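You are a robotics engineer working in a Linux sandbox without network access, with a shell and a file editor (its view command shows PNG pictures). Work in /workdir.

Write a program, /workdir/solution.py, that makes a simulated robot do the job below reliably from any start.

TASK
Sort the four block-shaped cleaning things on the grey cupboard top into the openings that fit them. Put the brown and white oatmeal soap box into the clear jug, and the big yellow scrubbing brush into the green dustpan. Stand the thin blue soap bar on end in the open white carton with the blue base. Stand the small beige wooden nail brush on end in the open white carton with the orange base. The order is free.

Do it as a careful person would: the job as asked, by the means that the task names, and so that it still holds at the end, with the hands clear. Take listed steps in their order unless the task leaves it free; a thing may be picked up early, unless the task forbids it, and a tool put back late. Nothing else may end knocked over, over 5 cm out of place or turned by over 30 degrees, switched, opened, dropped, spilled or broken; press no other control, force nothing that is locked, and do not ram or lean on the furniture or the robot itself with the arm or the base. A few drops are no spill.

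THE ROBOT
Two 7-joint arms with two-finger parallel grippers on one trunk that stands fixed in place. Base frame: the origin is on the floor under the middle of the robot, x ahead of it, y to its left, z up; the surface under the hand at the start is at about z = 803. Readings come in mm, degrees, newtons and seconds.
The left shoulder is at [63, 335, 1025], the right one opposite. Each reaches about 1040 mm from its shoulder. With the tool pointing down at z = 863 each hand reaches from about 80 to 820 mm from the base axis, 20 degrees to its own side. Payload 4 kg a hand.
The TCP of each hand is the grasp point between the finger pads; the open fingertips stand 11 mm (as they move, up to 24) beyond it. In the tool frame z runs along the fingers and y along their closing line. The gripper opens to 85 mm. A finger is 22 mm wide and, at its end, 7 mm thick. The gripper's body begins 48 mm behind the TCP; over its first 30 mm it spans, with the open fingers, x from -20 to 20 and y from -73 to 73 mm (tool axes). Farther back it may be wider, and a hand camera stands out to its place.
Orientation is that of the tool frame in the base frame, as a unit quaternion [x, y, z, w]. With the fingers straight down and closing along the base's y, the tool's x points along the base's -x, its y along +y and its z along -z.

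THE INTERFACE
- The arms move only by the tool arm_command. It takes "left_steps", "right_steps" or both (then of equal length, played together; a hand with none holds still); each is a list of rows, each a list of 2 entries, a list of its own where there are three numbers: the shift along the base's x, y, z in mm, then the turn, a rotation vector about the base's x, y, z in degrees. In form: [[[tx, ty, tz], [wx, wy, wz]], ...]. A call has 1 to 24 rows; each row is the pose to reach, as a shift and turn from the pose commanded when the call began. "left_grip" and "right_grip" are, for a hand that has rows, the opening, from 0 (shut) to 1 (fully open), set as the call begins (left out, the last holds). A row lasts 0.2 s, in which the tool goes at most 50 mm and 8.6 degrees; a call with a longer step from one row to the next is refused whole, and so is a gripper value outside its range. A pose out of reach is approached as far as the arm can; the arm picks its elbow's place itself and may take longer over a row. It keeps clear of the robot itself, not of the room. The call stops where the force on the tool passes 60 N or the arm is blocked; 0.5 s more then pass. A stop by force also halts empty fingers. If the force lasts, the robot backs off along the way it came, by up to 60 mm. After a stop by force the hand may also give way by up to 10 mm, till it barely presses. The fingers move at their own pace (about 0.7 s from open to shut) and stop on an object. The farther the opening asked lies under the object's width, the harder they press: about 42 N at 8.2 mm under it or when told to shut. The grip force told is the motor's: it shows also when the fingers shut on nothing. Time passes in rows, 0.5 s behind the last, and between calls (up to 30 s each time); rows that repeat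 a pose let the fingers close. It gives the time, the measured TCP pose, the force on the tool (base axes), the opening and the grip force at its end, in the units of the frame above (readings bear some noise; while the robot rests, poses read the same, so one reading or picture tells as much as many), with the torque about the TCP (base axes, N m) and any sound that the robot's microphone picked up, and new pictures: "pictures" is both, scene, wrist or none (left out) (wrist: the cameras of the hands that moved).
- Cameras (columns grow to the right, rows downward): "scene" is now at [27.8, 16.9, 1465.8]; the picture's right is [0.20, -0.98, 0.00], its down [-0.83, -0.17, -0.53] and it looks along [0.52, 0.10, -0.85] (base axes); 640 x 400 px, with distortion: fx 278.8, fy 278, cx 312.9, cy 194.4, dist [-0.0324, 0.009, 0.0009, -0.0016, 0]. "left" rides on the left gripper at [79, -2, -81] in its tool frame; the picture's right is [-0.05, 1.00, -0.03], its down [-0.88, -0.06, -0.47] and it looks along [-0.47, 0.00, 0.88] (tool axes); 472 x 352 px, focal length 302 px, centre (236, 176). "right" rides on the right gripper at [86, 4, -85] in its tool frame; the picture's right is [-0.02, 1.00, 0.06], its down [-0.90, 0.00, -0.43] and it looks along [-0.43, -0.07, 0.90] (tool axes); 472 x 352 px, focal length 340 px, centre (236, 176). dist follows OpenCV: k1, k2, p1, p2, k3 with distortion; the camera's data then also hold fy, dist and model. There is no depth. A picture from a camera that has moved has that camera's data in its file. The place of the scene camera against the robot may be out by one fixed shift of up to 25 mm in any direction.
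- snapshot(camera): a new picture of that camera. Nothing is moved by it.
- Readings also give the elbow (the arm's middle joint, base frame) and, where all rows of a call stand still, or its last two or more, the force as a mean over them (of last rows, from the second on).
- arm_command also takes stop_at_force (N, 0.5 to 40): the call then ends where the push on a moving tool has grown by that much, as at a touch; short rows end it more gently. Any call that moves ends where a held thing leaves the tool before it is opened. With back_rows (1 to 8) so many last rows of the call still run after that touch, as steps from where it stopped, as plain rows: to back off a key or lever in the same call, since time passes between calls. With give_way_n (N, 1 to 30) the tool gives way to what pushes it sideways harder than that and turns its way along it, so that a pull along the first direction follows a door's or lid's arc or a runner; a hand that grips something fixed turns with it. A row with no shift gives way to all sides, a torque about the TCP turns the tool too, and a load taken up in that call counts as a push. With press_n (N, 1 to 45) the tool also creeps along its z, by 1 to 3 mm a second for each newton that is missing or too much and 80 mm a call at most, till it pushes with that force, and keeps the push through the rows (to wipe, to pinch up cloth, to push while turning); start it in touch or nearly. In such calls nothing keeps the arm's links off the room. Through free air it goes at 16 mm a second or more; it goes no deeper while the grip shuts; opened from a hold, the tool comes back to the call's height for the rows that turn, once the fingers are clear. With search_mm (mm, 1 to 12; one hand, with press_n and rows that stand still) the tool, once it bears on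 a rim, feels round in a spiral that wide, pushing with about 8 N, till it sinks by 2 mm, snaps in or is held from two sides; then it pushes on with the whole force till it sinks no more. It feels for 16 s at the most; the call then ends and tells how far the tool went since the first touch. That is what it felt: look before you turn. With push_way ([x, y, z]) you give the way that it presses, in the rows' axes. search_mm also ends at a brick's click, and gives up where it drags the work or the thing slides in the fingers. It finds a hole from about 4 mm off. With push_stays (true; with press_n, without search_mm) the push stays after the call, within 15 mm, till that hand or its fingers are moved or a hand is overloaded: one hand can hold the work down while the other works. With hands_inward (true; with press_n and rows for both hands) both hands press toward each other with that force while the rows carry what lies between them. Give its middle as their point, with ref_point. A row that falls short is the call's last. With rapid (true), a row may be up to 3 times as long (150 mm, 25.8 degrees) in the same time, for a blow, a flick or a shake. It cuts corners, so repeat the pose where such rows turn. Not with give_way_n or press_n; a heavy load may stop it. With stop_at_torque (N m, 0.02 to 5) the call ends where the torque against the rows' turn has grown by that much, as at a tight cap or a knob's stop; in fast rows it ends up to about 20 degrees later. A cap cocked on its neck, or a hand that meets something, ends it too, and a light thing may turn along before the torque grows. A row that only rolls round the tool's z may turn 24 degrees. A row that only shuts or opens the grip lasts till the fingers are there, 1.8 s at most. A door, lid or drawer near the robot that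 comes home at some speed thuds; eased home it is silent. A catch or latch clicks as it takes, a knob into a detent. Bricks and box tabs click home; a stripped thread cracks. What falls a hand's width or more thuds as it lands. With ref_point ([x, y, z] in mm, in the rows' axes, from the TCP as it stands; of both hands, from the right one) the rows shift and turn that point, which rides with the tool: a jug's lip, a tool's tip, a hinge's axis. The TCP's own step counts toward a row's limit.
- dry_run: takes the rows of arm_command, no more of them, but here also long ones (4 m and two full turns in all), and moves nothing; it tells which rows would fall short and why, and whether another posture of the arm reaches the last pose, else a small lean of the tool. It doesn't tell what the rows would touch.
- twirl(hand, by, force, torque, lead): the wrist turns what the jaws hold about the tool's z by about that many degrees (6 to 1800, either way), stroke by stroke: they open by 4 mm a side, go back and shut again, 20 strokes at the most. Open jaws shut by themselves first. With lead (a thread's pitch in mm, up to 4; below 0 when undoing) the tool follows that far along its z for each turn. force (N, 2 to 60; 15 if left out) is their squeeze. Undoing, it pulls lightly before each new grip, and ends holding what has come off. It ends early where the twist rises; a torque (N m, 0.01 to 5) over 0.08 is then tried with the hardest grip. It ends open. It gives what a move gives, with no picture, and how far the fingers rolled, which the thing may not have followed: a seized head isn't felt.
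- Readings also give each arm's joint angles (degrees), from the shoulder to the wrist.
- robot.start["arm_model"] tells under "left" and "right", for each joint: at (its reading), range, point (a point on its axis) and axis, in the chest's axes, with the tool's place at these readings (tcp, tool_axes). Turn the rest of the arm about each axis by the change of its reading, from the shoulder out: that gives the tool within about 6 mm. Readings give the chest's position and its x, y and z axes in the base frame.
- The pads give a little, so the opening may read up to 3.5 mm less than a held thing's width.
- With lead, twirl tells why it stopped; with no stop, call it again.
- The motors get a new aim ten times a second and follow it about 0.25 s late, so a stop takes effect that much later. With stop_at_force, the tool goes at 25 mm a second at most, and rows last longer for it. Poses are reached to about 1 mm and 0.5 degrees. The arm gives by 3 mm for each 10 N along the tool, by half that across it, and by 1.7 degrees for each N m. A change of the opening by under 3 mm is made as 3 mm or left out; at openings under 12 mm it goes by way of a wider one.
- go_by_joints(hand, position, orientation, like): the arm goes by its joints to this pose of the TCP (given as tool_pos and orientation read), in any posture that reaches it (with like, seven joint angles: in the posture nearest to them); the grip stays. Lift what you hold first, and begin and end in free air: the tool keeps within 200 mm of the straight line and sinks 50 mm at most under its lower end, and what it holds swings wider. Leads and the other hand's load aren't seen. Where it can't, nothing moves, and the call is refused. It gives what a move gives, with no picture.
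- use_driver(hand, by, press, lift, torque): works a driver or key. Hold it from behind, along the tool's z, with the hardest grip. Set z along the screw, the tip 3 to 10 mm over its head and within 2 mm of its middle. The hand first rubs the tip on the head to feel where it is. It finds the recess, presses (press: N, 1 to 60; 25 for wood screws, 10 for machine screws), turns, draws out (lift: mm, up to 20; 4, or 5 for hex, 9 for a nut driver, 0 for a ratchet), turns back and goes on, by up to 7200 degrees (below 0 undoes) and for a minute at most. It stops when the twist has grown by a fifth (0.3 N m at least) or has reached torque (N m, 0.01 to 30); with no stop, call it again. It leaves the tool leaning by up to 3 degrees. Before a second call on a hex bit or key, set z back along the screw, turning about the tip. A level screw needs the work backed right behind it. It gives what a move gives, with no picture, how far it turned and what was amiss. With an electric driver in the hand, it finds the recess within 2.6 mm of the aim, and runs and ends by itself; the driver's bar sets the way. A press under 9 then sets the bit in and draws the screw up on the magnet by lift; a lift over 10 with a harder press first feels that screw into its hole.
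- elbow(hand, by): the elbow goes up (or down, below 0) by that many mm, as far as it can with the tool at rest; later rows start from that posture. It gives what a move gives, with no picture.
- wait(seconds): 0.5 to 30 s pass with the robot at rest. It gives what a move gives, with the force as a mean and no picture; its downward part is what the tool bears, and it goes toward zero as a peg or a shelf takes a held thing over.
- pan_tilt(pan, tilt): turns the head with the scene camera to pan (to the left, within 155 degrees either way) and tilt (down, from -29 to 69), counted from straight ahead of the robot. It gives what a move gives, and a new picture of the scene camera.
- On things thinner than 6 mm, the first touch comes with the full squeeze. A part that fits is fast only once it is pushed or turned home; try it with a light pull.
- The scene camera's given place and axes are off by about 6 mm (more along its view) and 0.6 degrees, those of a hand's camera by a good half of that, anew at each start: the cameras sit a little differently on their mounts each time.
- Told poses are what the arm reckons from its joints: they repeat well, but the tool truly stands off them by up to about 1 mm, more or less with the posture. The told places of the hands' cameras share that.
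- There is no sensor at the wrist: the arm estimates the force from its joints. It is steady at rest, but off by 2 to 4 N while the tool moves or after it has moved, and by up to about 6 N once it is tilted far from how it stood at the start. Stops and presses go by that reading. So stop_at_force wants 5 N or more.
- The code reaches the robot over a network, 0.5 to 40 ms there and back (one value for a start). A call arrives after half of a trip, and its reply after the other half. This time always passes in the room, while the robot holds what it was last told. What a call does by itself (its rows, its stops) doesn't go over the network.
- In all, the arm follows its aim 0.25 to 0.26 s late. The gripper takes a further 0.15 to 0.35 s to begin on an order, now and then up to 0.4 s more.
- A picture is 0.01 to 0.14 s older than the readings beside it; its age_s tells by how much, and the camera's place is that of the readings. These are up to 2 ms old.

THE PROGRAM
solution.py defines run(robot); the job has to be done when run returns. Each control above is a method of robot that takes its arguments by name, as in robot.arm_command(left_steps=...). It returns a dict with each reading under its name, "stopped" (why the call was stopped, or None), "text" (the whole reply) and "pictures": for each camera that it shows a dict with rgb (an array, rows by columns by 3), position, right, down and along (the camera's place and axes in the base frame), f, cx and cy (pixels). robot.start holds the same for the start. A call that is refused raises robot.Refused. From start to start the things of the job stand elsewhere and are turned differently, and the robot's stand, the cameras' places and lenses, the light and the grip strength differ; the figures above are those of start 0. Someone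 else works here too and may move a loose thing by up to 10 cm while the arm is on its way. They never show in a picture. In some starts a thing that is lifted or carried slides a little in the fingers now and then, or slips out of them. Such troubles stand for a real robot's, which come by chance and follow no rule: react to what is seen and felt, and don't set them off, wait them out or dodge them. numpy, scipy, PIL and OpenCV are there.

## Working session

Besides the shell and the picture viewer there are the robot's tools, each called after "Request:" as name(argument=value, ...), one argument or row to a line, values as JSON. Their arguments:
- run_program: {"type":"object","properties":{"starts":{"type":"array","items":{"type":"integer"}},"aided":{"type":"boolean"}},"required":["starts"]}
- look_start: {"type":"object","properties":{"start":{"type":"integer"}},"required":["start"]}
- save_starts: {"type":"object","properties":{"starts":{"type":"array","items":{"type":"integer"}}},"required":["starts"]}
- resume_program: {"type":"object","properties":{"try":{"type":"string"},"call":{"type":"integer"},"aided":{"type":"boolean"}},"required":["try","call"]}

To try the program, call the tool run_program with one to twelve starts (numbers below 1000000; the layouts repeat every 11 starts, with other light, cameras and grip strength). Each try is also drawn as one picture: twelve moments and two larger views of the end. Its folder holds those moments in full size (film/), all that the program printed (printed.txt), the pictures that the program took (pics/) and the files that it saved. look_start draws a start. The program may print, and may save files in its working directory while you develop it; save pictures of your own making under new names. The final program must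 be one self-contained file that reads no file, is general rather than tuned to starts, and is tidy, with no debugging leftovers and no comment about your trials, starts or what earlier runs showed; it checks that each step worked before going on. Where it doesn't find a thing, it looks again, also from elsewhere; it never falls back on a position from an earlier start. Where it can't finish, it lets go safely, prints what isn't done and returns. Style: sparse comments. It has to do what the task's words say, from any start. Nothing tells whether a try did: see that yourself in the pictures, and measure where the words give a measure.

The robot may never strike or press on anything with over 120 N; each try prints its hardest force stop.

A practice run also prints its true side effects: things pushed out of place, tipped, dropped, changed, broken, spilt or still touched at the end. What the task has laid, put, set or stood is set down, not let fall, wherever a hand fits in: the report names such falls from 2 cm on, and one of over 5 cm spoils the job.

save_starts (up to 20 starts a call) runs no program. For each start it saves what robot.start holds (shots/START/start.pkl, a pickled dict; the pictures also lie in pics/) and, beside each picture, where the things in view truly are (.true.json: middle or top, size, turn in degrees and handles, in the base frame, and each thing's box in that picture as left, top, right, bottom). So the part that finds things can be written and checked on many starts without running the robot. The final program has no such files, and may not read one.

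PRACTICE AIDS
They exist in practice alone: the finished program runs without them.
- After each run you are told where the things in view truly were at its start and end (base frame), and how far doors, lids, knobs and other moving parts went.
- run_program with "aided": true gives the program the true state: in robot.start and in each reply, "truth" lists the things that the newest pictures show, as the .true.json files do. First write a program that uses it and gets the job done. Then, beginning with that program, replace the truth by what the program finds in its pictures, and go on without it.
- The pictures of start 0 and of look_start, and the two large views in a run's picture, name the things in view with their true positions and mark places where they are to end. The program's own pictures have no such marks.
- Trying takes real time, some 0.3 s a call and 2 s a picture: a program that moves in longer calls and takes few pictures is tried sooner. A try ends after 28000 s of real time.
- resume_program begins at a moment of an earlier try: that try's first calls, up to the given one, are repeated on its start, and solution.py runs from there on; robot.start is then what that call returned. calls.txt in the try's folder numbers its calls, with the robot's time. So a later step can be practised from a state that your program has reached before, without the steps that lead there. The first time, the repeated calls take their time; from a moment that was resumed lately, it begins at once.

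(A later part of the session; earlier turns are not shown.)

Request:
run_program(
  starts=[13,15,16,18,23,25,28,30,31,32,33],
  aided=true,
)

```text
start 13: the program ran to its end; ended at 736 s after 399 calls; force stops 0; side effects: none; picture: runs/017_start13/film.png
truly, at the start (base frame, mm): blue soap bar middle [613.0, -241.0, 808.0], turned -19.0 degrees; light bulb box middle [379.0, -30.0, 863.0], turned 97.0 degrees; nail brush middle [426.0, -271.0, 821.0], turned -50.0 degrees; light bulb box middle [337.0, -268.0, 863.0], turned 2.0 degrees; soap box middle [399.0, -150.0, 821.0], turned -77.0 degrees; measuring jug middle [570.0, -11.0, 876.0], turned 154.0 degrees; scrubbing brush middle [366.0, 141.0, 846.0], turned 175.0 degrees; dustpan middle [520.0, 278.0, 835.0], turned 168.0 degrees
truly, at the end (base frame, mm): 
truly, parts that move: right cupboard door turns from 0 (shut) to 108 (open) degrees: 0 at the start, 0 to 0 on the way, 0 at the end
scrubbing brush: the scrubbing brush does not show where it was
nail brush: the left hand has lost what it held
nail brush: the left hand has lost what it held
blue soap bar: the left hand has lost what it held
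survey: the left hand was stopped on its way
The scrubbing brush is in the dustpan.
The soap box is in the jug.
The nail brush is in the orange carton.
The blue soap bar is in the blue carton.

start 15: the program ran to its end; ended at 593 s after 360 calls; force stops 0; side effects: none; picture: runs/017_start15/film.png
truly, at the start (base frame, mm): blue soap bar middle [630.0, -335.0, 810.0], turned 34.0 degrees; light bulb box middle [497.0, -122.0, 864.0], turned -33.0 degrees; nail brush middle [353.0, -30.0, 822.0], turned -90.0 degrees; light bulb box middle [366.0, -267.0, 864.0], turned -89.0 degrees; soap box middle [458.0, -8.0, 822.0], turned 93.0 degrees; measuring jug middle [580.0, 50.0, 878.0], turned 82.0 degrees; scrubbing brush middle [394.0, 127.0, 847.0], turned -169.0 degrees; dustpan middle [536.0, 288.0, 837.0], turned -180.0 degrees
truly, at the end (base frame, mm): light bulb box middle [499.0, -123.0, 864.0], turned -33.0 degrees; nail brush middle [367.0, -266.0, 856.0], turned -90.0 degrees; light bulb box middle [366.0, -267.0, 864.0], turned -89.0 degrees; soap box middle [578.0, 33.0, 855.0], turned 81.0 degrees; measuring jug middle [580.0, 50.0, 878.0], turned 82.0 degrees; scrubbing brush middle [495.0, 288.0, 851.0], turned -90.0 degrees; dustpan middle [536.0, 289.0, 837.0], turned -179.0 degrees
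truly, parts that move: right cupboard door turns from 0 (shut) to 108 (open) degrees: 0 at the start, 0 to 0 on the way, 0 at the end
scrubbing brush: the left hand has lost what it held
nail brush: the nail brush does not show where it was
The scrubbing brush is in the dustpan.
The soap box is in the jug.
The nail brush is in the orange carton.
The blue soap bar is in the blue carton.

start 16: the program ran to its end; ended at 1025 s after 558 calls; force stops 0; side effects: none; picture: runs/017_start16/film.png
truly, at the start (base frame, mm): blue soap bar middle [413.0, -257.0, 805.0], turned -128.0 degrees; light bulb box middle [486.0, -173.0, 860.0], turned -158.0 degrees; nail brush middle [350.0, 14.0, 818.0], turned 70.0 degrees; light bulb box middle [621.0, -215.0, 860.0], turned 6.0 degrees; soap box middle [451.0, -9.0, 818.0], turned 37.0 degrees; measuring jug middle [577.0, 64.0, 873.0], turned 90.0 degrees; scrubbing brush middle [354.0, 108.0, 843.0], turned -169.0 degrees; dustpan middle [476.0, 289.0, 832.0], turned -176.0 degrees
truly, at the end (base frame, mm): light bulb box middle [487.0, -173.0, 860.0], turned -157.0 degrees; nail brush middle [626.0, -216.0, 851.0], turned -98.0 degrees; light bulb box middle [621.0, -212.0, 860.0], turned 7.0 degrees; soap box middle [579.0, 52.0, 851.0], turned 71.0 degrees; measuring jug middle [575.0, 66.0, 873.0], turned 89.0 degrees; scrubbing brush middle [434.0, 287.0, 846.0], turned -86.0 degrees; dustpan middle [476.0, 289.0, 832.0], turned -176.0 degrees
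truly, parts that move: right cupboard door turns from 0 (shut) to 108 (open) degrees: 0 at the start, 0 to 0 on the way, 0 at the end; left cupboard door turns from 0 (shut) to 108 (open) degrees: 0 at the start, 0 to 0 on the way, 0 at the end
soap box: the right hand has lost what it held
soap box: the right hand has lost what it held
blue soap bar: the right hand has lost what it held
blue soap bar: the right hand has lost what it held
The scrubbing brush is in the dustpan.
The soap box is in the jug.
The nail brush is in the orange carton.
The blue soap bar is in the blue carton.

start 18: the program ran to its end; ended at 666 s after 376 calls; force stops 0; side effects: none; picture: runs/017_start18/film.png
truly, at the start (base frame, mm): blue soap bar middle [350.0, -143.0, 808.0], turned 166.0 degrees; light bulb box middle [427.0, -321.0, 863.0], turned -77.0 degrees; nail brush middle [282.0, -238.0, 821.0], turned -84.0 degrees; light bulb box middle [564.0, -197.0, 863.0], turned 177.0 degrees; soap box middle [425.0, -48.0, 821.0], turned 59.0 degrees; measuring jug middle [554.0, 27.0, 876.0], turned 72.0 degrees; scrubbing brush middle [311.0, 4.0, 846.0], turned 89.0 degrees; dustpan middle [450.0, 246.0, 836.0], turned 172.0 degrees
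truly, at the end (base frame, mm): light bulb box middle [427.0, -320.0, 863.0], turned -77.0 degrees; nail brush middle [564.0, -204.0, 854.0], turned 87.0 degrees; light bulb box middle [564.0, -197.0, 863.0], turned 177.0 degrees; soap box middle [560.0, 16.0, 854.0], turned -143.0 degrees; measuring jug middle [554.0, 29.0, 876.0], turned 72.0 degrees; scrubbing brush middle [410.0, 252.0, 850.0], turned -98.0 degrees; dustpan middle [450.0, 246.0, 836.0], turned 172.0 degrees
truly, parts that move: right cupboard door turns from 0 (shut) to 108 (open) degrees: 0 at the start, 0 to 0 on the way, 0 at the end
soap box: the left hand has lost what it held
soap box: the left hand has lost what it held
The scrubbing brush is in the dustpan.
The soap box is in the jug.
The nail brush is in the orange carton.
The blue soap bar is in the blue carton.

start 23: the program ran to its end; ended at 736 s after 404 calls; force stops 0; side effects: none; picture: runs/017_start23/film.png
truly, at the start (base frame, mm): blue soap bar middle [334.0, -57.0, 796.0], turned 30.0 degrees; light bulb box middle [339.0, -191.0, 850.0], turned -89.0 degrees; nail brush middle [528.0, -186.0, 808.0], turned 123.0 degrees; light bulb box middle [642.0, -205.0, 850.0], turned 13.0 degrees; soap box middle [506.0, -72.0, 808.0], turned 94.0 degrees; measuring jug middle [510.0, 51.0, 864.0], turned -171.0 degrees; scrubbing brush middle [358.0, 62.0, 833.0], turned 116.0 degrees; dustpan middle [505.0, 312.0, 823.0], turned 176.0 degrees
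truly, at the end (base frame, mm): light bulb box middle [339.0, -191.0, 850.0], turned -89.0 degrees; nail brush middle [641.0, -207.0, 842.0], turned -94.0 degrees; light bulb box middle [642.0, -205.0, 850.0], turned 13.0 degrees; soap box middle [522.0, 55.0, 841.0], turned 179.0 degrees; measuring jug middle [510.0, 51.0, 864.0], turned -171.0 degrees; scrubbing brush middle [465.0, 315.0, 837.0], turned -95.0 degrees; dustpan middle [505.0, 312.0, 823.0], turned 176.0 degrees
truly, parts that move: right cupboard door turns from 0 (shut) to 108 (open) degrees: 0 at the start, 0 to 0 on the way, 0 at the end
The scrubbing brush is in the dustpan.
The soap box is in the jug.
The nail brush is in the orange carton.
The blue soap bar is in the blue carton.

start 25: the program ran to its end; ended at 614 s after 363 calls; force stops 0; side effects: none; picture: runs/017_start25/film.png
truly, at the start (base frame, mm): blue soap bar middle [530.0, -299.0, 810.0], turned -111.0 degrees; light bulb box middle [576.0, -148.0, 865.0], turned 63.0 degrees; nail brush middle [439.0, -214.0, 823.0], turned -87.0 degrees; light bulb box middle [615.0, -64.0, 865.0], turned -37.0 degrees; soap box middle [356.0, 18.0, 823.0], turned 162.0 degrees; measuring jug middle [582.0, 93.0, 878.0], turned 109.0 degrees; scrubbing brush middle [381.0, 174.0, 848.0], turned -172.0 degrees; dustpan middle [516.0, 344.0, 838.0], turned -176.0 degrees
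truly, at the end (base frame, mm): light bulb box middle [577.0, -148.0, 865.0], turned 63.0 degrees; nail brush middle [614.0, -62.0, 856.0], turned 50.0 degrees; light bulb box middle [615.0, -64.0, 865.0], turned -37.0 degrees; soap box middle [588.0, 80.0, 856.0], turned 95.0 degrees; measuring jug middle [581.0, 93.0, 878.0], turned 109.0 degrees; scrubbing brush middle [476.0, 341.0, 852.0], turned -87.0 degrees; dustpan middle [516.0, 344.0, 838.0], turned -176.0 degrees
truly, parts that move: right cupboard door turns from 0 (shut) to 108 (open) degrees: 0 at the start, 0 to 0 on the way, 0 at the end; left cupboard door turns from 0 (shut) to 108 (open) degrees: 0 at the start, 0 to 0 on the way, 0 at the end
blue soap bar: the fingers closed to 33 mm, which is not its width
The scrubbing brush is in the dustpan.
The soap box is in the jug.
The nail brush is in the orange carton.
The blue soap bar is in the blue carton.

start 28: the program ran to its end; ended at 1107 s after 619 calls; force stops 0; side effects: none; picture: runs/017_start28/film.png
truly, at the start (base frame, mm): blue soap bar middle [541.0, -139.0, 803.0], turned -61.0 degrees; light bulb box middle [660.0, -155.0, 857.0], turned 57.0 degrees; nail brush middle [399.0, -242.0, 815.0], turned -112.0 degrees; light bulb box middle [398.0, -68.0, 857.0], turned -5.0 degrees; soap box middle [450.0, 60.0, 815.0], turned 66.0 degrees; measuring jug middle [607.0, -3.0, 871.0], turned 7.0 degrees; scrubbing brush middle [402.0, 155.0, 840.0], turned -170.0 degrees; dustpan middle [518.0, 311.0, 830.0], turned 176.0 degrees
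truly, at the end (base frame, mm): light bulb box middle [660.0, -156.0, 857.0], turned 57.0 degrees; nail brush middle [395.0, -67.0, 849.0], turned 176.0 degrees; light bulb box middle [398.0, -68.0, 857.0], turned -5.0 degrees; soap box middle [594.0, -2.0, 848.0], turned -156.0 degrees; measuring jug middle [608.0, -4.0, 871.0], turned 7.0 degrees; scrubbing brush middle [479.0, 314.0, 844.0], turned -94.0 degrees; dustpan middle [518.0, 312.0, 830.0], turned 177.0 degrees
truly, parts that move: right cupboard door turns from 0 (shut) to 108 (open) degrees: 0 at the start, 0 to 0 on the way, 0 at the end; left cupboard door turns from 0 (shut) to 108 (open) degrees: 0 at the start, 0 to 0 on the way, 0 at the end
soap box: the soap box does not show where it was
soap box: the left hand has lost what it held
soap box: the left hand has lost what it held
nail brush: the right hand has lost what it held
nail brush: the right hand has lost what it held
nail brush: the right hand has lost what it held
blue soap bar: it did not go into the blue carton
blue soap bar: it did not go into the blue carton
The scrubbing brush is in the dustpan.
The soap box is in the jug.
The nail brush is in the orange carton.
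The blue soap bar is in the blue carton.

start 30: the program ran to its end; ended at 476 s after 269 calls; force stops 0; side effects: none; picture: runs/017_start30/film.png
truly, at the start (base frame, mm): blue soap bar middle [408.0, -201.0, 801.0], turned -151.0 degrees; light bulb box middle [638.0, -149.0, 855.0], turned 55.0 degrees; nail brush middle [673.0, -56.0, 813.0], turned 123.0 degrees; light bulb box middle [509.0, -21.0, 855.0], turned -66.0 degrees; soap box middle [381.0, -28.0, 813.0], turned -31.0 degrees; measuring jug middle [573.0, 137.0, 869.0], turned 26.0 degrees; scrubbing brush middle [383.0, 236.0, 838.0], turned 179.0 degrees; dustpan middle [492.0, 417.0, 828.0], turned -168.0 degrees
truly, at the end (base frame, mm): light bulb box middle [638.0, -150.0, 855.0], turned 55.0 degrees; nail brush middle [506.0, -15.0, 847.0], turned -70.0 degrees; light bulb box middle [509.0, -21.0, 855.0], turned -66.0 degrees; soap box middle [563.0, 128.0, 846.0], turned 8.0 degrees; measuring jug middle [573.0, 137.0, 869.0], turned 26.0 degrees; scrubbing brush middle [452.0, 410.0, 842.0], turned -79.0 degrees; dustpan middle [492.0, 418.0, 828.0], turned -169.0 degrees
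truly, parts that move: right cupboard door turns from 0 (shut) to 108 (open) degrees: 0 at the start, 0 to 0 on the way, 0 at the end
The scrubbing brush is in the dustpan.
The soap box is in the jug.
The nail brush is in the orange carton.
The blue soap bar is in the blue carton.

start 31: the program ran to its end; ended at 640 s after 355 calls; force stops 0; side effects: none; picture: runs/017_start31/film.png
truly, at the start (base frame, mm): blue soap bar middle [374.0, -271.0, 809.0], turned 58.0 degrees; light bulb box middle [637.0, -326.0, 864.0], turned 121.0 degrees; nail brush middle [512.0, -229.0, 822.0], turned 121.0 degrees; light bulb box middle [631.0, -229.0, 864.0], turned 103.0 degrees; soap box middle [428.0, -91.0, 822.0], turned -138.0 degrees; measuring jug middle [626.0, -51.0, 877.0], turned 108.0 degrees; scrubbing brush middle [413.0, 51.0, 847.0], turned 178.0 degrees; dustpan middle [468.0, 284.0, 836.0], turned 17.0 degrees
truly, at the end (base frame, mm): light bulb box middle [635.0, -327.0, 864.0], turned 121.0 degrees; nail brush middle [632.0, -236.0, 855.0], turned 111.0 degrees; light bulb box middle [631.0, -230.0, 864.0], turned 103.0 degrees; soap box middle [640.0, -67.0, 855.0], turned -129.0 degrees; measuring jug middle [625.0, -52.0, 877.0], turned 108.0 degrees; scrubbing brush middle [507.0, 295.0, 850.0], turned 106.0 degrees; dustpan middle [468.0, 284.0, 836.0], turned 17.0 degrees
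truly, parts that move: right cupboard door turns from 0 (shut) to 108 (open) degrees: 0 at the start, 0 to 0 on the way, 0 at the end
blue soap bar: the fingers closed to 33 mm, which is not its width
The scrubbing brush is in the dustpan.
The soap box is in the jug.
The nail brush is in the orange carton.
The blue soap bar is in the blue carton.

start 32: the program ran to its end; ended at 481 s after 272 calls; force stops 0; side effects: none; picture: runs/017_start32/film.png
truly, at the start (base frame, mm): blue soap bar middle [497.0, -265.0, 798.0], turned 4.0 degrees; light bulb box middle [506.0, -174.0, 852.0], turned 80.0 degrees; nail brush middle [500.0, -80.0, 810.0], turned 152.0 degrees; light bulb box middle [378.0, -169.0, 852.0], turned -88.0 degrees; soap box middle [456.0, 52.0, 810.0], turned 11.0 degrees; measuring jug middle [650.0, 58.0, 866.0], turned 74.0 degrees; scrubbing brush middle [423.0, 132.0, 835.0], turned -172.0 degrees; dustpan middle [562.0, 279.0, 825.0], turned 166.0 degrees
truly, at the end (base frame, mm): light bulb box middle [506.0, -174.0, 852.0], turned 79.0 degrees; nail brush middle [377.0, -177.0, 844.0], turned 93.0 degrees; light bulb box middle [378.0, -174.0, 852.0], turned -88.0 degrees; soap box middle [653.0, 46.0, 843.0], turned 49.0 degrees; measuring jug middle [650.0, 58.0, 866.0], turned 74.0 degrees; scrubbing brush middle [523.0, 289.0, 839.0], turned -104.0 degrees; dustpan middle [562.0, 279.0, 825.0], turned 166.0 degrees
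truly, parts that move: right cupboard door turns from 0 (shut) to 108 (open) degrees: 0 at the start, 0 to 0 on the way, 0 at the end
The scrubbing brush is in the dustpan.
The soap box is in the jug.
The nail brush is in the orange carton.
The blue soap bar is in the blue carton.

start 33: the program ran to its end; ended at 468 s after 267 calls; force stops 0; side effects: none; picture: runs/017_start33/film.png
truly, at the start (base frame, mm): blue soap bar middle [548.0, -45.0, 808.0], turned -111.0 degrees; light bulb box middle [437.0, -209.0, 862.0], turned -10.0 degrees; nail brush middle [339.0, -255.0, 820.0], turned 125.0 degrees; light bulb box middle [319.0, 70.0, 862.0], turned 16.0 degrees; soap box middle [440.0, 108.0, 820.0], turned 172.0 degrees; measuring jug middle [569.0, 118.0, 876.0], turned 69.0 degrees; scrubbing brush middle [361.0, 220.0, 845.0], turned 175.0 degrees; dustpan middle [509.0, 374.0, 835.0], turned 173.0 degrees
truly, at the end (base frame, mm): light bulb box middle [439.0, -211.0, 862.0], turned -7.0 degrees; nail brush middle [312.0, 67.0, 854.0], turned 15.0 degrees; light bulb box middle [319.0, 69.0, 862.0], turned 16.0 degrees; soap box middle [568.0, 102.0, 853.0], turned -138.0 degrees; measuring jug middle [569.0, 118.0, 876.0], turned 69.0 degrees; scrubbing brush middle [469.0, 378.0, 849.0], turned -97.0 degrees; dustpan middle [509.0, 374.0, 835.0], turned 173.0 degrees
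truly, parts that move: left cupboard door turns from 0 (shut) to 108 (open) degrees: 0 at the start, 0 to 0 on the way, 0 at the end; right cupboard door turns from 0 (shut) to 108 (open) degrees: 0 at the start, 0 to 0 on the way, 0 at the end
The scrubbing brush is in the dustpan.
The soap box is in the jug.
The nail brush is in the orange carton.
The blue soap bar is in the blue carton.
```

```bash
cd /workdir && ./sm 017 | grep -v measure
```

```text
== 017_start13 scru [38.8 -2.5 41.8] 0;soap [-4.9 0.2 46.8] 90;nail [ 0.8 -1.5 46.8] 90;
 105.6 TROUBLE in pick scrubbing brush the scrubbing brush does not show where it was
 400.7 TROUBLE in stow left nail brush the left hand has lost what it held
 494.6 TROUBLE in pick nail brush the left hand has lost what it held
 735.3 TROUBLE in stow left blue soap bar the left hand has lost what it held
 736.0 TROUBLE in survey dustpan scrubbing brush blue carton orange carton blue soap bar nail brush soap box j
== 017_start15 scru [42.1 1.2 45.1] 0;soap [-2.2 0.4 49.1] 90;nail [-0.3 0.2 50.1] 90;blue [ 0.7 -0.8 31.1] 90;
 98.8 TROUBLE in pick scrubbing brush the left hand has lost what it held
 312.7 TROUBLE in pick nail brush the nail brush does not show where it was
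== 017_start16 scru [43.2 -1.8 47. ] 0;soap [ 1.6 -4.9 52. ] 90;nail [-5. -5. 52.] 90;blue [ 1.2 2.3 34. ] 90;
 239.2 TROUBLE in stow right soap box the right hand has lost what it held
 419.4 TROUBLE in stow right soap box the right hand has lost what it held
 715.8 TROUBLE in pick blue soap bar the right hand has lost what it held
 817.8 TROUBLE in hand_over right the right hand has lost what it held
== 017_start18 scru [42. -1.3 46. ] 0;soap [ 4.7 -10.2 50. ] 90;nail [ 6.6 0.3 50. ] 84;blue [ 0.5 -0.3 32. ] 90;
 153.3 TROUBLE in hand_over left the left hand has lost what it held
 241.0 TROUBLE in hand_over left the left hand has lost what it held
== 017_start23 scru [41.3 -1.3 46. ] 0;soap [ 2.5 -2.5 50. ] 90;nail [-2.2 0.6 51. ] 90;blue [-0.4 1. 32. ] 90;
== 017_start25 scru [40.7 0.6 45.2] 0;soap [ 1. -1.8 49.2] 90;nail [ 0. 0.7 49.2] 90;blue [ 3.6 6.7 31.2] 90;
 345.8 TROUBLE in pick blue soap bar the fingers closed to 33 mm, which is not its width
== 017_start28 scru [42.1 -0.1 44.6] 0;soap [ 0.6 3.1 48.6] 90;nail [-0.9 2.6 49.6] 90;blue [-3.6 -1.7 30.6] 90;
 137.0 TROUBLE in pick soap box the soap box does not show where it was
 214.9 TROUBLE in pick soap box the left hand has lost what it held
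 303.3 TROUBLE in hand_over left the left hand has lost what it held
 494.6 TROUBLE in hand_over right the right hand has lost what it held
 587.3 TROUBLE in pick nail brush the right hand has lost what it held
 689.6 TROUBLE in hand_over right the right hand has lost what it held
== 017_start30 scru [42.2 -1.5 45.2] 0;soap [-1.8 1.5 49.2] 90;nail [-0.3 5.3 50.2] 85;blue [-11.6 -1.4 31.2] 68;
== 017_start31 scru [41. -1. 45.8] 0;soap [-4. -7.6 50.8] 90;nail [ 0.5 5.4 50.8] 90;blue [-2. 6.3 32.8] 90;
 414.7 TROUBLE in pick blue soap bar the fingers closed to 33 mm, which is not its width
== 017_start32 scru [40.6 0.2 46.4] 0;soap [ 3.7 -6.1 50.4] 90;nail [-2.5 -4.2 51.4] 90;blue [ 0.2 0.4 32.4] 90;
== 017_start33 scru [43. 1.4 45.4] 0;soap [-1.3 -2.3 49.4] 90;nail [-1.7 8. 50.4] 84;blue [-4.7 -1.3 31.4] 90;
```

```bash
cd /workdir && wc -l src/*.py && cat src/h_job.py
```

```text
  121 src/a_geom.py
  186 src/b_view.py
  204 src/c_model.py
  239 src/d_find.py
  262 src/e_arm.py
  174 src/f_watch.py
  190 src/g_plan.py
  206 src/h_job.py
 1582 total


# ---------------------------------------------------------------- the job

class Sorter(Planner):
    """Carries out the steps, and checks each of them."""

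    def __init__(self, robot):
        super().__init__(robot)
        self.misses = 0

    def close_on(self, arm, thing):
        """Shuts the fingers on a thing; returns it as a load, or None if they have not got it."""
        load = squared(thing.moved(inverse(arm.pose) @ thing.pose))
        self.grip(arm, span(load) - 10)
        arm.load_view, self.misses = None, 0
        return load if -5.5 < arm.width - span(load) < 6 else None

    def pick(self, name):
        arm, grip, width = self.plan_pick(name)
        self.park(self.other(arm))
        above = self.things[name].pose @ grip @ shift(z=-APPROACH)
        self.travel(arm, above, width)
        try:
            for back in (60, 0):
                self.recheck(self.look(arm), name)
                if np.isinf(self.reaching(arm, name, grip, width - 2)):
                    raise Trouble("the way to it is no longer clear")
                short = self.feel(arm, self.things[name].pose @ grip @ shift(z=-back), 8)
                if short > 4:
                    raise Trouble(f"the hand stopped {short:.0f} mm short of it")
            arm.load = self.close_on(arm, self.things[name])
            if not arm.load:
                closed_at = arm.width
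                self.grip(arm, width)
                raise Trouble(f"the fingers closed to {closed_at:.0f} mm, which is not its width")
            del self.things[name]
        finally:
            self.withdraw(arm, -above[:3, 2] * (70 if arm.load else gap(arm.pose, above)[0]))
        return arm

    def hand_over(self, giver, pose, grip):
        taker = self.other(giver)
        width = span(giver.load.moved(inverse(grip))) + 20
        self.park(taker)
        self.travel(giver, pose @ inverse(giver.load.pose))
        self.travel(taker, pose @ grip @ shift(z=-100), width)
        moved = self.measure(giver, self.look(giver, taker))
        if np.isinf(moved):
            self.withdraw(taker, -60 * taker.pose[:3, 2])
            self.inspect(giver)
        if moved > 20 or not any(np.allclose(grip, choice) for choice in passable(giver.load, grip)):
            return
        target = giver.held().pose @ grip
        self.travel(taker, target @ shift(z=-50))
        load = self.feel(taker, target, 8) < 4 and self.close_on(taker, giver.held())
        if not load:
            self.grip(taker, width)
            self.withdraw(taker, -100 * target[:3, 2])
            self.inspect(giver)
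            return
        opening = span(giver.load) + 18
        taker.load, giver.load = load, None
        self.grip(giver, opening)
        self.withdraw(giver, -110 * giver.pose[:3, 2])
        self.inspect(taker)

    def let_go(self, arm, thing, goal):
        """Opens the fingers on a load that is to stand like this; tells whether it has left them."""
        held, width, arm.load = arm.load, span(arm.load), None
        self.grip(arm, width + (3.5 if goal in (BLUE, JUG) else 12))
        if goal in NARROW:
            # Shut again, the fingers cannot wedge in the opening, and they show that they are empty.
            lowest = hand_at(arm.pose, width).corners[:, 2].min()
            self.withdraw(arm, UP * max(0, thing.corners[:, 2].max() + 6 - lowest))
            arm.load = self.close_on(arm, held.moved(arm.pose @ held.pose))
        return not arm.load

    def lower(self, arm, name, goal, pose):
        """Lowers the load from above this pose and lets go; tells whether it is down."""
        stations = self.lowering(arm, arm.load, pose, name, goal)[1]
        if not stations:
            return False
        aside = apply(turn(z=144 * self.misses), (3.5 * (self.misses > 0), 0, 0))
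        above, entry, end = (shift(*aside) @ station for station in stations)
        thing = arm.load.moved(pose)
        try:
            if self.feel(arm, shift(z=-4) @ above, 8) > 4 or self.feel(arm, entry, 6) > 4:
                return False
            if goal in NARROW:
                self.recheck(self.look(arm), goal)
            self.feel(arm, end, 6)
            if gap(arm.pose, end)[0] > 5 and gap(arm.held().pose, pose)[0] > 14:
                return False
            if not any(self.let_go(arm, thing, goal) for _ in range(2)):
                return False
            if goal not in CARTONS:
                self.things[name] = thing
            return True
        finally:
            self.play(arm, line(arm.pose, entry, 8) * int(arm.pose[2, 3] < entry[2, 3]))
            self.play(arm, line(arm.pose, above, 12))

    def hover(self, arm, name, goal, pose):
        self.park(self.other(arm))
        self.travel(arm, self.lowering(arm, arm.load, pose, name, goal)[1][0])

    def stow(self, arm, name, spot):
        goal = GOALS[name]
        try:
            self.hover(arm, name, goal, self.things[goal].pose @ spot)
            views = self.look(arm)
            if goal == PAN:
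                self.measure(arm, views)
            elif arm.has_slid(views[0]):
                if self.inspect(arm) < 2.5:
                    arm.load_view = views[0]
                return
            if self.has_moved(views, goal):
                return
            down = self.lower(arm, name, goal, self.things[goal].pose @ spot)
        finally:
            # What leaves the hand over the opening counts as inside until it is seen elsewhere.
            if not arm.load and self.things[goal].shape.hollow.distance(self.things[goal].local([arm.pose[:3, 3]]))[0] < 30:
                self.done.add(name)
        if down:
            self.check_stowed(arm, name)
        else:
            print(f"{name}: it did not go into the {goal}")
            self.misses += self.inspect(arm) < 3

    def check_stowed(self, arm, name):
        goal = GOALS[name]
        views = self.peek_into(arm, self.things.get(name, self.things[goal]).position * (1, 1, 0)
                               + UP * (self.cupboard.position[2] + 120))
        if views:
            self.recheck(views, goal)
            if name in self.things:
                self.recheck(views, name)

    def set_down(self, name):
        arm = self.in_hand(name)
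        if not arm:
            return
        choice = self.plan_set_down(arm, name)[1]
        if not choice:
            raise Trouble("there is no free place to set it down")
        self.hover(arm, name, None, *choice)
        if not self.lower(arm, name, None, *choice):
            raise Trouble("it could not be set down")

    def sort(self, name):
        for _ in range(16):
            if name in self.done or not self.knows(name, GOALS[name]):
                return
            arm = self.in_hand(name) or self.pick(name)
            cost, spot = self.plan_stow(arm, arm.load, name)
            passed_cost, grip = self.plan_end_grip(self.other(arm), name, arm.load)
            meeting = passed_cost + HAND_OVER_COST < cost and self.plan_meeting(arm, passable(arm.load, *grip))
            if meeting:
                self.hand_over(arm, *meeting)
            elif spot:
                self.stow(arm, name, *spot)
            else:
                self.set_down(name)
        raise Trouble("it keeps needing a new grip")

    def abandon(self, arm):
        """The last resort for a load: straight down until it touches."""
        start = arm.pose
        self.feel(arm, shift(z=self.cupboard.position[2] - start[2, 3]) @ start, 6)
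        opening, arm.load = span(arm.load) + 12, None
        self.grip(arm, opening)
        self.play(arm, line(arm.pose, start, 12))

    def attempt(self, subject, step, *arguments):
        try:
            step(*arguments)
        except Trouble as trouble:
            print(f"{subject}: {trouble}")
            self.unsure = True

    def deal_with(self, name):
        for step in (self.sort,) * 4 + (self.set_down,) * 2:
            if self.unsure and name not in self.done:
                self.attempt("survey", self.survey, name, GOALS[name])
            if not self.unsure and name not in self.done:
                self.attempt(name, step, name)
        if self.in_hand(name):
            self.attempt(name, self.abandon, self.in_hand(name))

    def work(self):
        self.attempt("survey", self.survey, *SHAPES)
        for _ in range(3):
            for name in GOALS:
                self.deal_with(name)
            self.attempt("survey", self.survey, *SHAPES)
            if len(self.done) == len(GOALS):
                break


def run(robot):
    sorter = Sorter(robot)
    sorter.work()
    for name, goal in GOALS.items():
        print(f"The {name} is in the {goal}." if name in sorter.done else f"NOT DONE: the {name} is not in the {goal}.")
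```

```bash
cd /workdir && cat src/e_arm.py
```

```text
# ---------------------------------------------------------------- the robot

def fingertip(width):
    """How far the fingertips stand beyond the TCP at this opening."""
    return np.sqrt(57.1 ** 2 - (width / 2 - 5.5) ** 2) - 33.0


def finger_blocks(width):
    """Corners of the convex parts of both fingers, in the tool frame."""
    y, z = width / 2, fingertip(width)
    out, back = min(68, 62.5 + 0.11 * width), -63 - 0.28 * width
    sections = [(11, [(y, z), (y + 7, z), (y + 7, z - 38), (y, z - 38)]),
                (7.5, [(y + 7, z - 5), (y + 11.6, z - 7), (y + 15.7, z - 40), (y + 7, z - 40)]),
                (13.5, [(y + 2, z - 39), (y + 28, z - 45), (y + 31.5, z - 49), (out, back), (out, back - 6), (10, -88)]),
                (19.5, [(y + 2, z - 39), (y + 14, z - 39), (20, -80), (7, -80)])]
    return [np.array([(x, side * v, w) for x in (-half, half) for v, w in corners])
            for side in (-1, 1) for half, corners in sections]


@functools.lru_cache(maxsize=None)
def hand_shape(width):
    """Fingers, body, cameras and wrist."""
    rest = [np.r_[ring(46, 88, 20, -70), circle(44, -95, step=30), circle(44, -260, step=30)],
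            grid((-59, -30), (-18, 18), (-132, -83)), grid((62, 108), (-16, 22), (-135, -76)),
            grid((0, 78), (-48, 48), (-168, -132)), np.r_[circle(70, -255, step=30), circle(70, -350, step=30)]]
    return Shape([(None, points) for points in finger_blocks(width) + rest])


def hand_at(pose, width):
    return Thing(hand_shape(int(round(np.clip(width, 0, OPEN)))), pose)


def span(load):
    """Width of a load between the pads. A load is a thing with its pose in the tool frame."""
    return load.shape.handle[1, np.abs(load.pose[1, :3]).argmax()] * load.scale


def squared(load):
    """The load as the closing pads leave it: flat against them and midway between them."""
    axis = np.abs(load.pose[1, :3]).argmax()
    middle = load.world(load.shape.handle[0])
    square = turn(*swing(load.pose[:3, axis] * np.sign(load.pose[1, axis]), (0, 1, 0)))
    return load.moved(shift(middle[0], 0, middle[2]) @ square @ shift(*-middle) @ load.pose)


def clearance(points, obstacles):
    return min(obstacle.clearance(points) for obstacle in obstacles)


def tightness(room):
    """Cost of passing something this closely."""
    return np.inf if room < 1.5 else max(0, 16 - room) ** 2 / 25


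class Arm:
    """One arm: its readings, its load, and where it can reach."""

    def __init__(self, hand, start, picture):
        self.hand, self.side = hand, SIDE[hand]
        self.load = self.load_view = None
        self.read(start)
        self.lens = inverse(self.pose) @ View(hand, picture, Mount(), ()).told
        model = {key: np.array(value) for key, value in start["arm_model"][hand].items()}
        self.shoulder = start["chest position"] + model["point"][1] @ start["chest axes"]
        self.links = np.linalg.norm(np.diff([*model["point"][1::2], model["tcp"]], axis=0), axis=1)
        x, _, z = model["tool_axes"]
        self.no_roll = angle_about(z, model["axis"][5], x) - np.sign(model["axis"][6] @ z) * model["at"][6]
        self.parking = shift(300, 560 * self.side, 1180) @ downward(140 * self.side)
        self.slanted = turn(x=-45 * self.side) @ downward(180)

    def read(self, reply):
        self.pose = shift(*reply[self.hand + "_tool_pos"])
        self.pose[:3, :3] = Rotation.from_quat(reply[self.hand + "_orientation"]).as_matrix()
        self.width = reply[self.hand + "_grip_width"]
        self.elbow = np.array(reply[self.hand + "_elbow"])

    def is_at(self, pose, within=3):
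        return max(gap(self.pose, pose)) < within

    def held(self):
        return self.load.moved(self.pose @ self.load.pose)

    def has_slid(self, view):
        """Whether the load's ends show elsewhere in this picture by the hand's camera than when it was measured."""
        def ends(view):
            load = self.load.moved(view.told @ inverse(self.lens) @ self.load.pose)
            for cue, _, pixels, normals in itertools.islice(outline(view, load, view.map("free")), 1):
                offsets, clarity = edge_offsets(view, cue, pixels, normals, 12)
                return [np.median(np.r_[offsets[(side * normals[:, 1] > 0.8) & (clarity > 0.3)], 30]) for side in (-1, 1)]
            return 0

        return not self.load_view or np.abs(np.subtract(ends(view), ends(self.load_view))).max() > 5

    def solids(self):
        wrist = apply(self.pose, (0, 0, -self.links[2]))
        beads = np.r_[np.linspace(self.shoulder, self.elbow, 9), np.linspace(self.elbow, wrist, 7)]
        return hand_at(self.pose, self.width).solids() + [bead + 68 * BALL for bead in beads]

    def posture(self, pose):
        """With the elbow straight up: the degrees left to the nearest joint limit, and the elbow's height."""
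        upper, fore, hand = self.links
        x, z = pose[:3, 0], pose[:3, 2]
        reach = pose[:3, 3] - hand * z - self.shoulder
        bend = np.arccos(np.clip((reach @ reach - upper ** 2 - fore ** 2) / (2 * upper * fore), -1, 1))
        hinge = unit((-reach[1], reach[0], 0))
        forearm = unit(reach * (fore + upper * np.cos(bend)) + np.cross(hinge, reach) * upper * np.sin(bend))
        wrist = swing(forearm, z)
        roll = (angle_about(z, unit(wrist), x) - self.no_roll + 180) % 360 - 180
        spare = min(np.degrees(bend) - 18, 142 - np.degrees(bend), 114 - np.linalg.norm(wrist),
                    np.linalg.norm(wrist) - 8, 165 - abs(angle_about(forearm, hinge, unit(wrist))), 165 - abs(roll))
        return spare, (self.shoulder + reach - fore * forearm)[2]

    def strain(self, *poses):
        """Cost of coming near a joint limit at these poses."""
        spare = min(self.posture(pose)[0] for pose in poses)
        return np.inf if spare < 0 else max(0, 15 - spare) ** 2 / 75

    def vantage(self, orientation, target, distance):
        """The pose with this orientation from which the hand's camera looks at the target."""
        lens = placed(orientation, 0) @ self.lens
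        return placed(orientation, target - apply(lens, unit((0, -0.15, 1)) * distance))


class Rig:
    """Moves the robot among what is known of its surroundings, and takes pictures."""

    DETOURS = ((0, 0, 0), (0, 0, 60), (-80, 0, 20), (0, 0, 140), (-90, 0, 100), (-170, 0, 60))

    def __init__(self, robot):
        self.robot = robot
        self.arms = [Arm(hand, robot.start, robot.start["pictures"].get(hand) or self.picture(hand)) for hand in SIDE]
        self.mounts = {camera: Mount() for camera in (*SIDE, "scene")}
        self.fixtures = [Thing(TRUNK, np.eye(4))]
        self.cupboard = None
        self.things = {}
        self.unsure = True

    def other(self, arm):
        return self.arms[arm is self.arms[0]]

    def besides(self, *names):
        return [thing for name, thing in self.things.items() if name not in names]

    def surroundings(self):
        if not self.cupboard:
            return self.fixtures
        return self.fixtures + self.besides() + [self.cupboard] + [Thing(UNSEEN, self.cupboard.pose)] * self.unsure

    def call(self, control, **arguments):
        try:
            reply = getattr(self.robot, control)(**arguments)
        except self.robot.Refused as refusal:
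            raise Trouble(f"{control} was refused: {refusal}") from refusal
        for arm in self.arms:
            arm.read(reply)
        for arm in self.arms:
            if arm.load and arm.width < span(arm.load) - 6:
                arm.load = None
                raise Trouble(f"the {arm.hand} hand has lost what it held")
        return reply

    def picture(self, camera):
        return self.robot.snapshot(camera=camera)["pictures"][camera]

    def look(self, *arms, scene=True):
        self.call("wait", seconds=0.5)
        hidden = {arm.hand: [apply(arm.pose, points) for points in finger_blocks(arm.width)] + self.other(arm).solids()
                  for arm in arms}
        if scene:
            hidden["scene"] = self.arms[0].solids() + self.arms[1].solids()
        return [View(camera, self.picture(camera), self.mounts[camera], parts) for camera, parts in hidden.items()]

    def play(self, arm, path, **options):
        """Runs through the poses; tells whether that was stopped."""
        start = arm.pose
        for first in range(0, len(path), 23):
            poses = path[first:first + 23]
            rows = [[(pose[:3, 3] - start[:3, 3]).tolist(), rotvec(pose @ inverse(start)).tolist()] for pose in poses]
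            if self.call("arm_command", **{arm.hand + "_steps": rows + rows[-1:]}, **options)["stopped"]:
                return True
            start = poses[-1]
            if not arm.is_at(start):
                break
        return False

    def grip(self, arm, width):
        self.call("arm_command", **{arm.hand + "_steps": [[[0, 0, 0], [0, 0, 0]]],
                                    arm.hand + "_grip": float(np.clip(width / OPEN, 0, 1))})

    def feel(self, arm, goal, force):
        """Goes straight and slowly until the tool touches something; returns the distance left."""
        self.play(arm, line(arm.pose, goal, 5), stop_at_force=force)
        return gap(arm.pose, goal)[0]

    def withdraw(self, arm, way):
        self.play(arm, line(arm.pose, shift(*way) @ arm.pose, 12))

    def route(self, arm, goal):
        """A clear path to the goal, as pairs of a pose and whether it is close to something."""
        other = self.other(arm)
        obstacles = self.surroundings() + [hand_at(other.pose, other.width)] + ([other.held()] if other.load else [])
        skin = np.concatenate([part.skin for part in (hand_at(np.eye(4), arm.width), arm.load) if part])

        def rooms(pose):
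            return np.array([obstacle.clearance(apply(pose, skin)) for obstacle in obstacles])

        ends = [(pose, rooms(pose)) for pose in (arm.pose, goal)]
        least = np.minimum(np.min([there for _, there in ends], 0) - 3, 1)
        spare = min(-3, arm.posture(arm.pose)[0] - 3)

        def path(out, into, long_way):
            leave, enter = shift(*out) @ arm.pose, shift(*into) @ goal
            middle = line(leave, enter, long_way=long_way)
            return line(arm.pose, leave) * any(out) + middle + line(enter, goal) * any(into)

        def risk(*detour):
            poses, cost = path(*detour), 0
            if any(arm.posture(pose)[0] < spare for pose in poses):
                return np.inf
            for pose in poses:
                room = rooms(pose)
                if np.any(room < least):
                    return np.inf
                wanted = np.min([there - 1 + 0.12 * sum(gap(pose, end)) for end, there in ends], 0)
                cost += 4 * np.sum(np.maximum(0, np.minimum(wanted, 32 if arm.load else 25) - room) ** 2)
            return cost

        detours = itertools.product(*[(*self.DETOURS, -95 * end[:3, 2]) for end, _ in ends], (False, True))
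        choice = cheapest([(np.abs([out, into]).sum() + 150 * long_way, out, into, long_way)
                           for out, into, long_way in detours], risk)[1]
        if not choice:
            raise Trouble(f"the {arm.hand} hand finds no clear way")
        return [(pose, rooms(pose).min() < 12) for pose in path(*choice)]

    def travel(self, arm, goal, width=None):
        if width is not None and width < arm.width - 2:
            self.grip(arm, width)
        for _ in range(3):
            if arm.is_at(goal):
                break
            for close, steps in itertools.groupby(self.route(arm, goal), lambda step: step[1]):
                path = [pose for pose, _ in steps]
                if self.play(arm, path, **({"stop_at_force": 15} if close else {})):
                    raise Trouble(f"the {arm.hand} hand was stopped on its way")
                if not arm.is_at(path[-1]):
                    break
            droop = arm.posture(arm.pose)[1] - arm.elbow[2]
            if droop > (40 if arm.is_at(goal) else 8):
                self.call("elbow", hand=arm.hand, by=float(droop))
        if not arm.is_at(goal):
            raise Trouble(f"the {arm.hand} hand does not get to its place")
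        if width is not None and width > arm.width + 2:
            self.grip(arm, width)

    def park(self, arm):
        """Takes a hand out of the way; a load stays above the cupboard."""
        if arm.load:
            self.travel(arm, placed(arm.parking, self.cupboard.world((-50, 290 * arm.side, 310))))
        else:
            self.travel(arm, arm.parking, OPEN)
```

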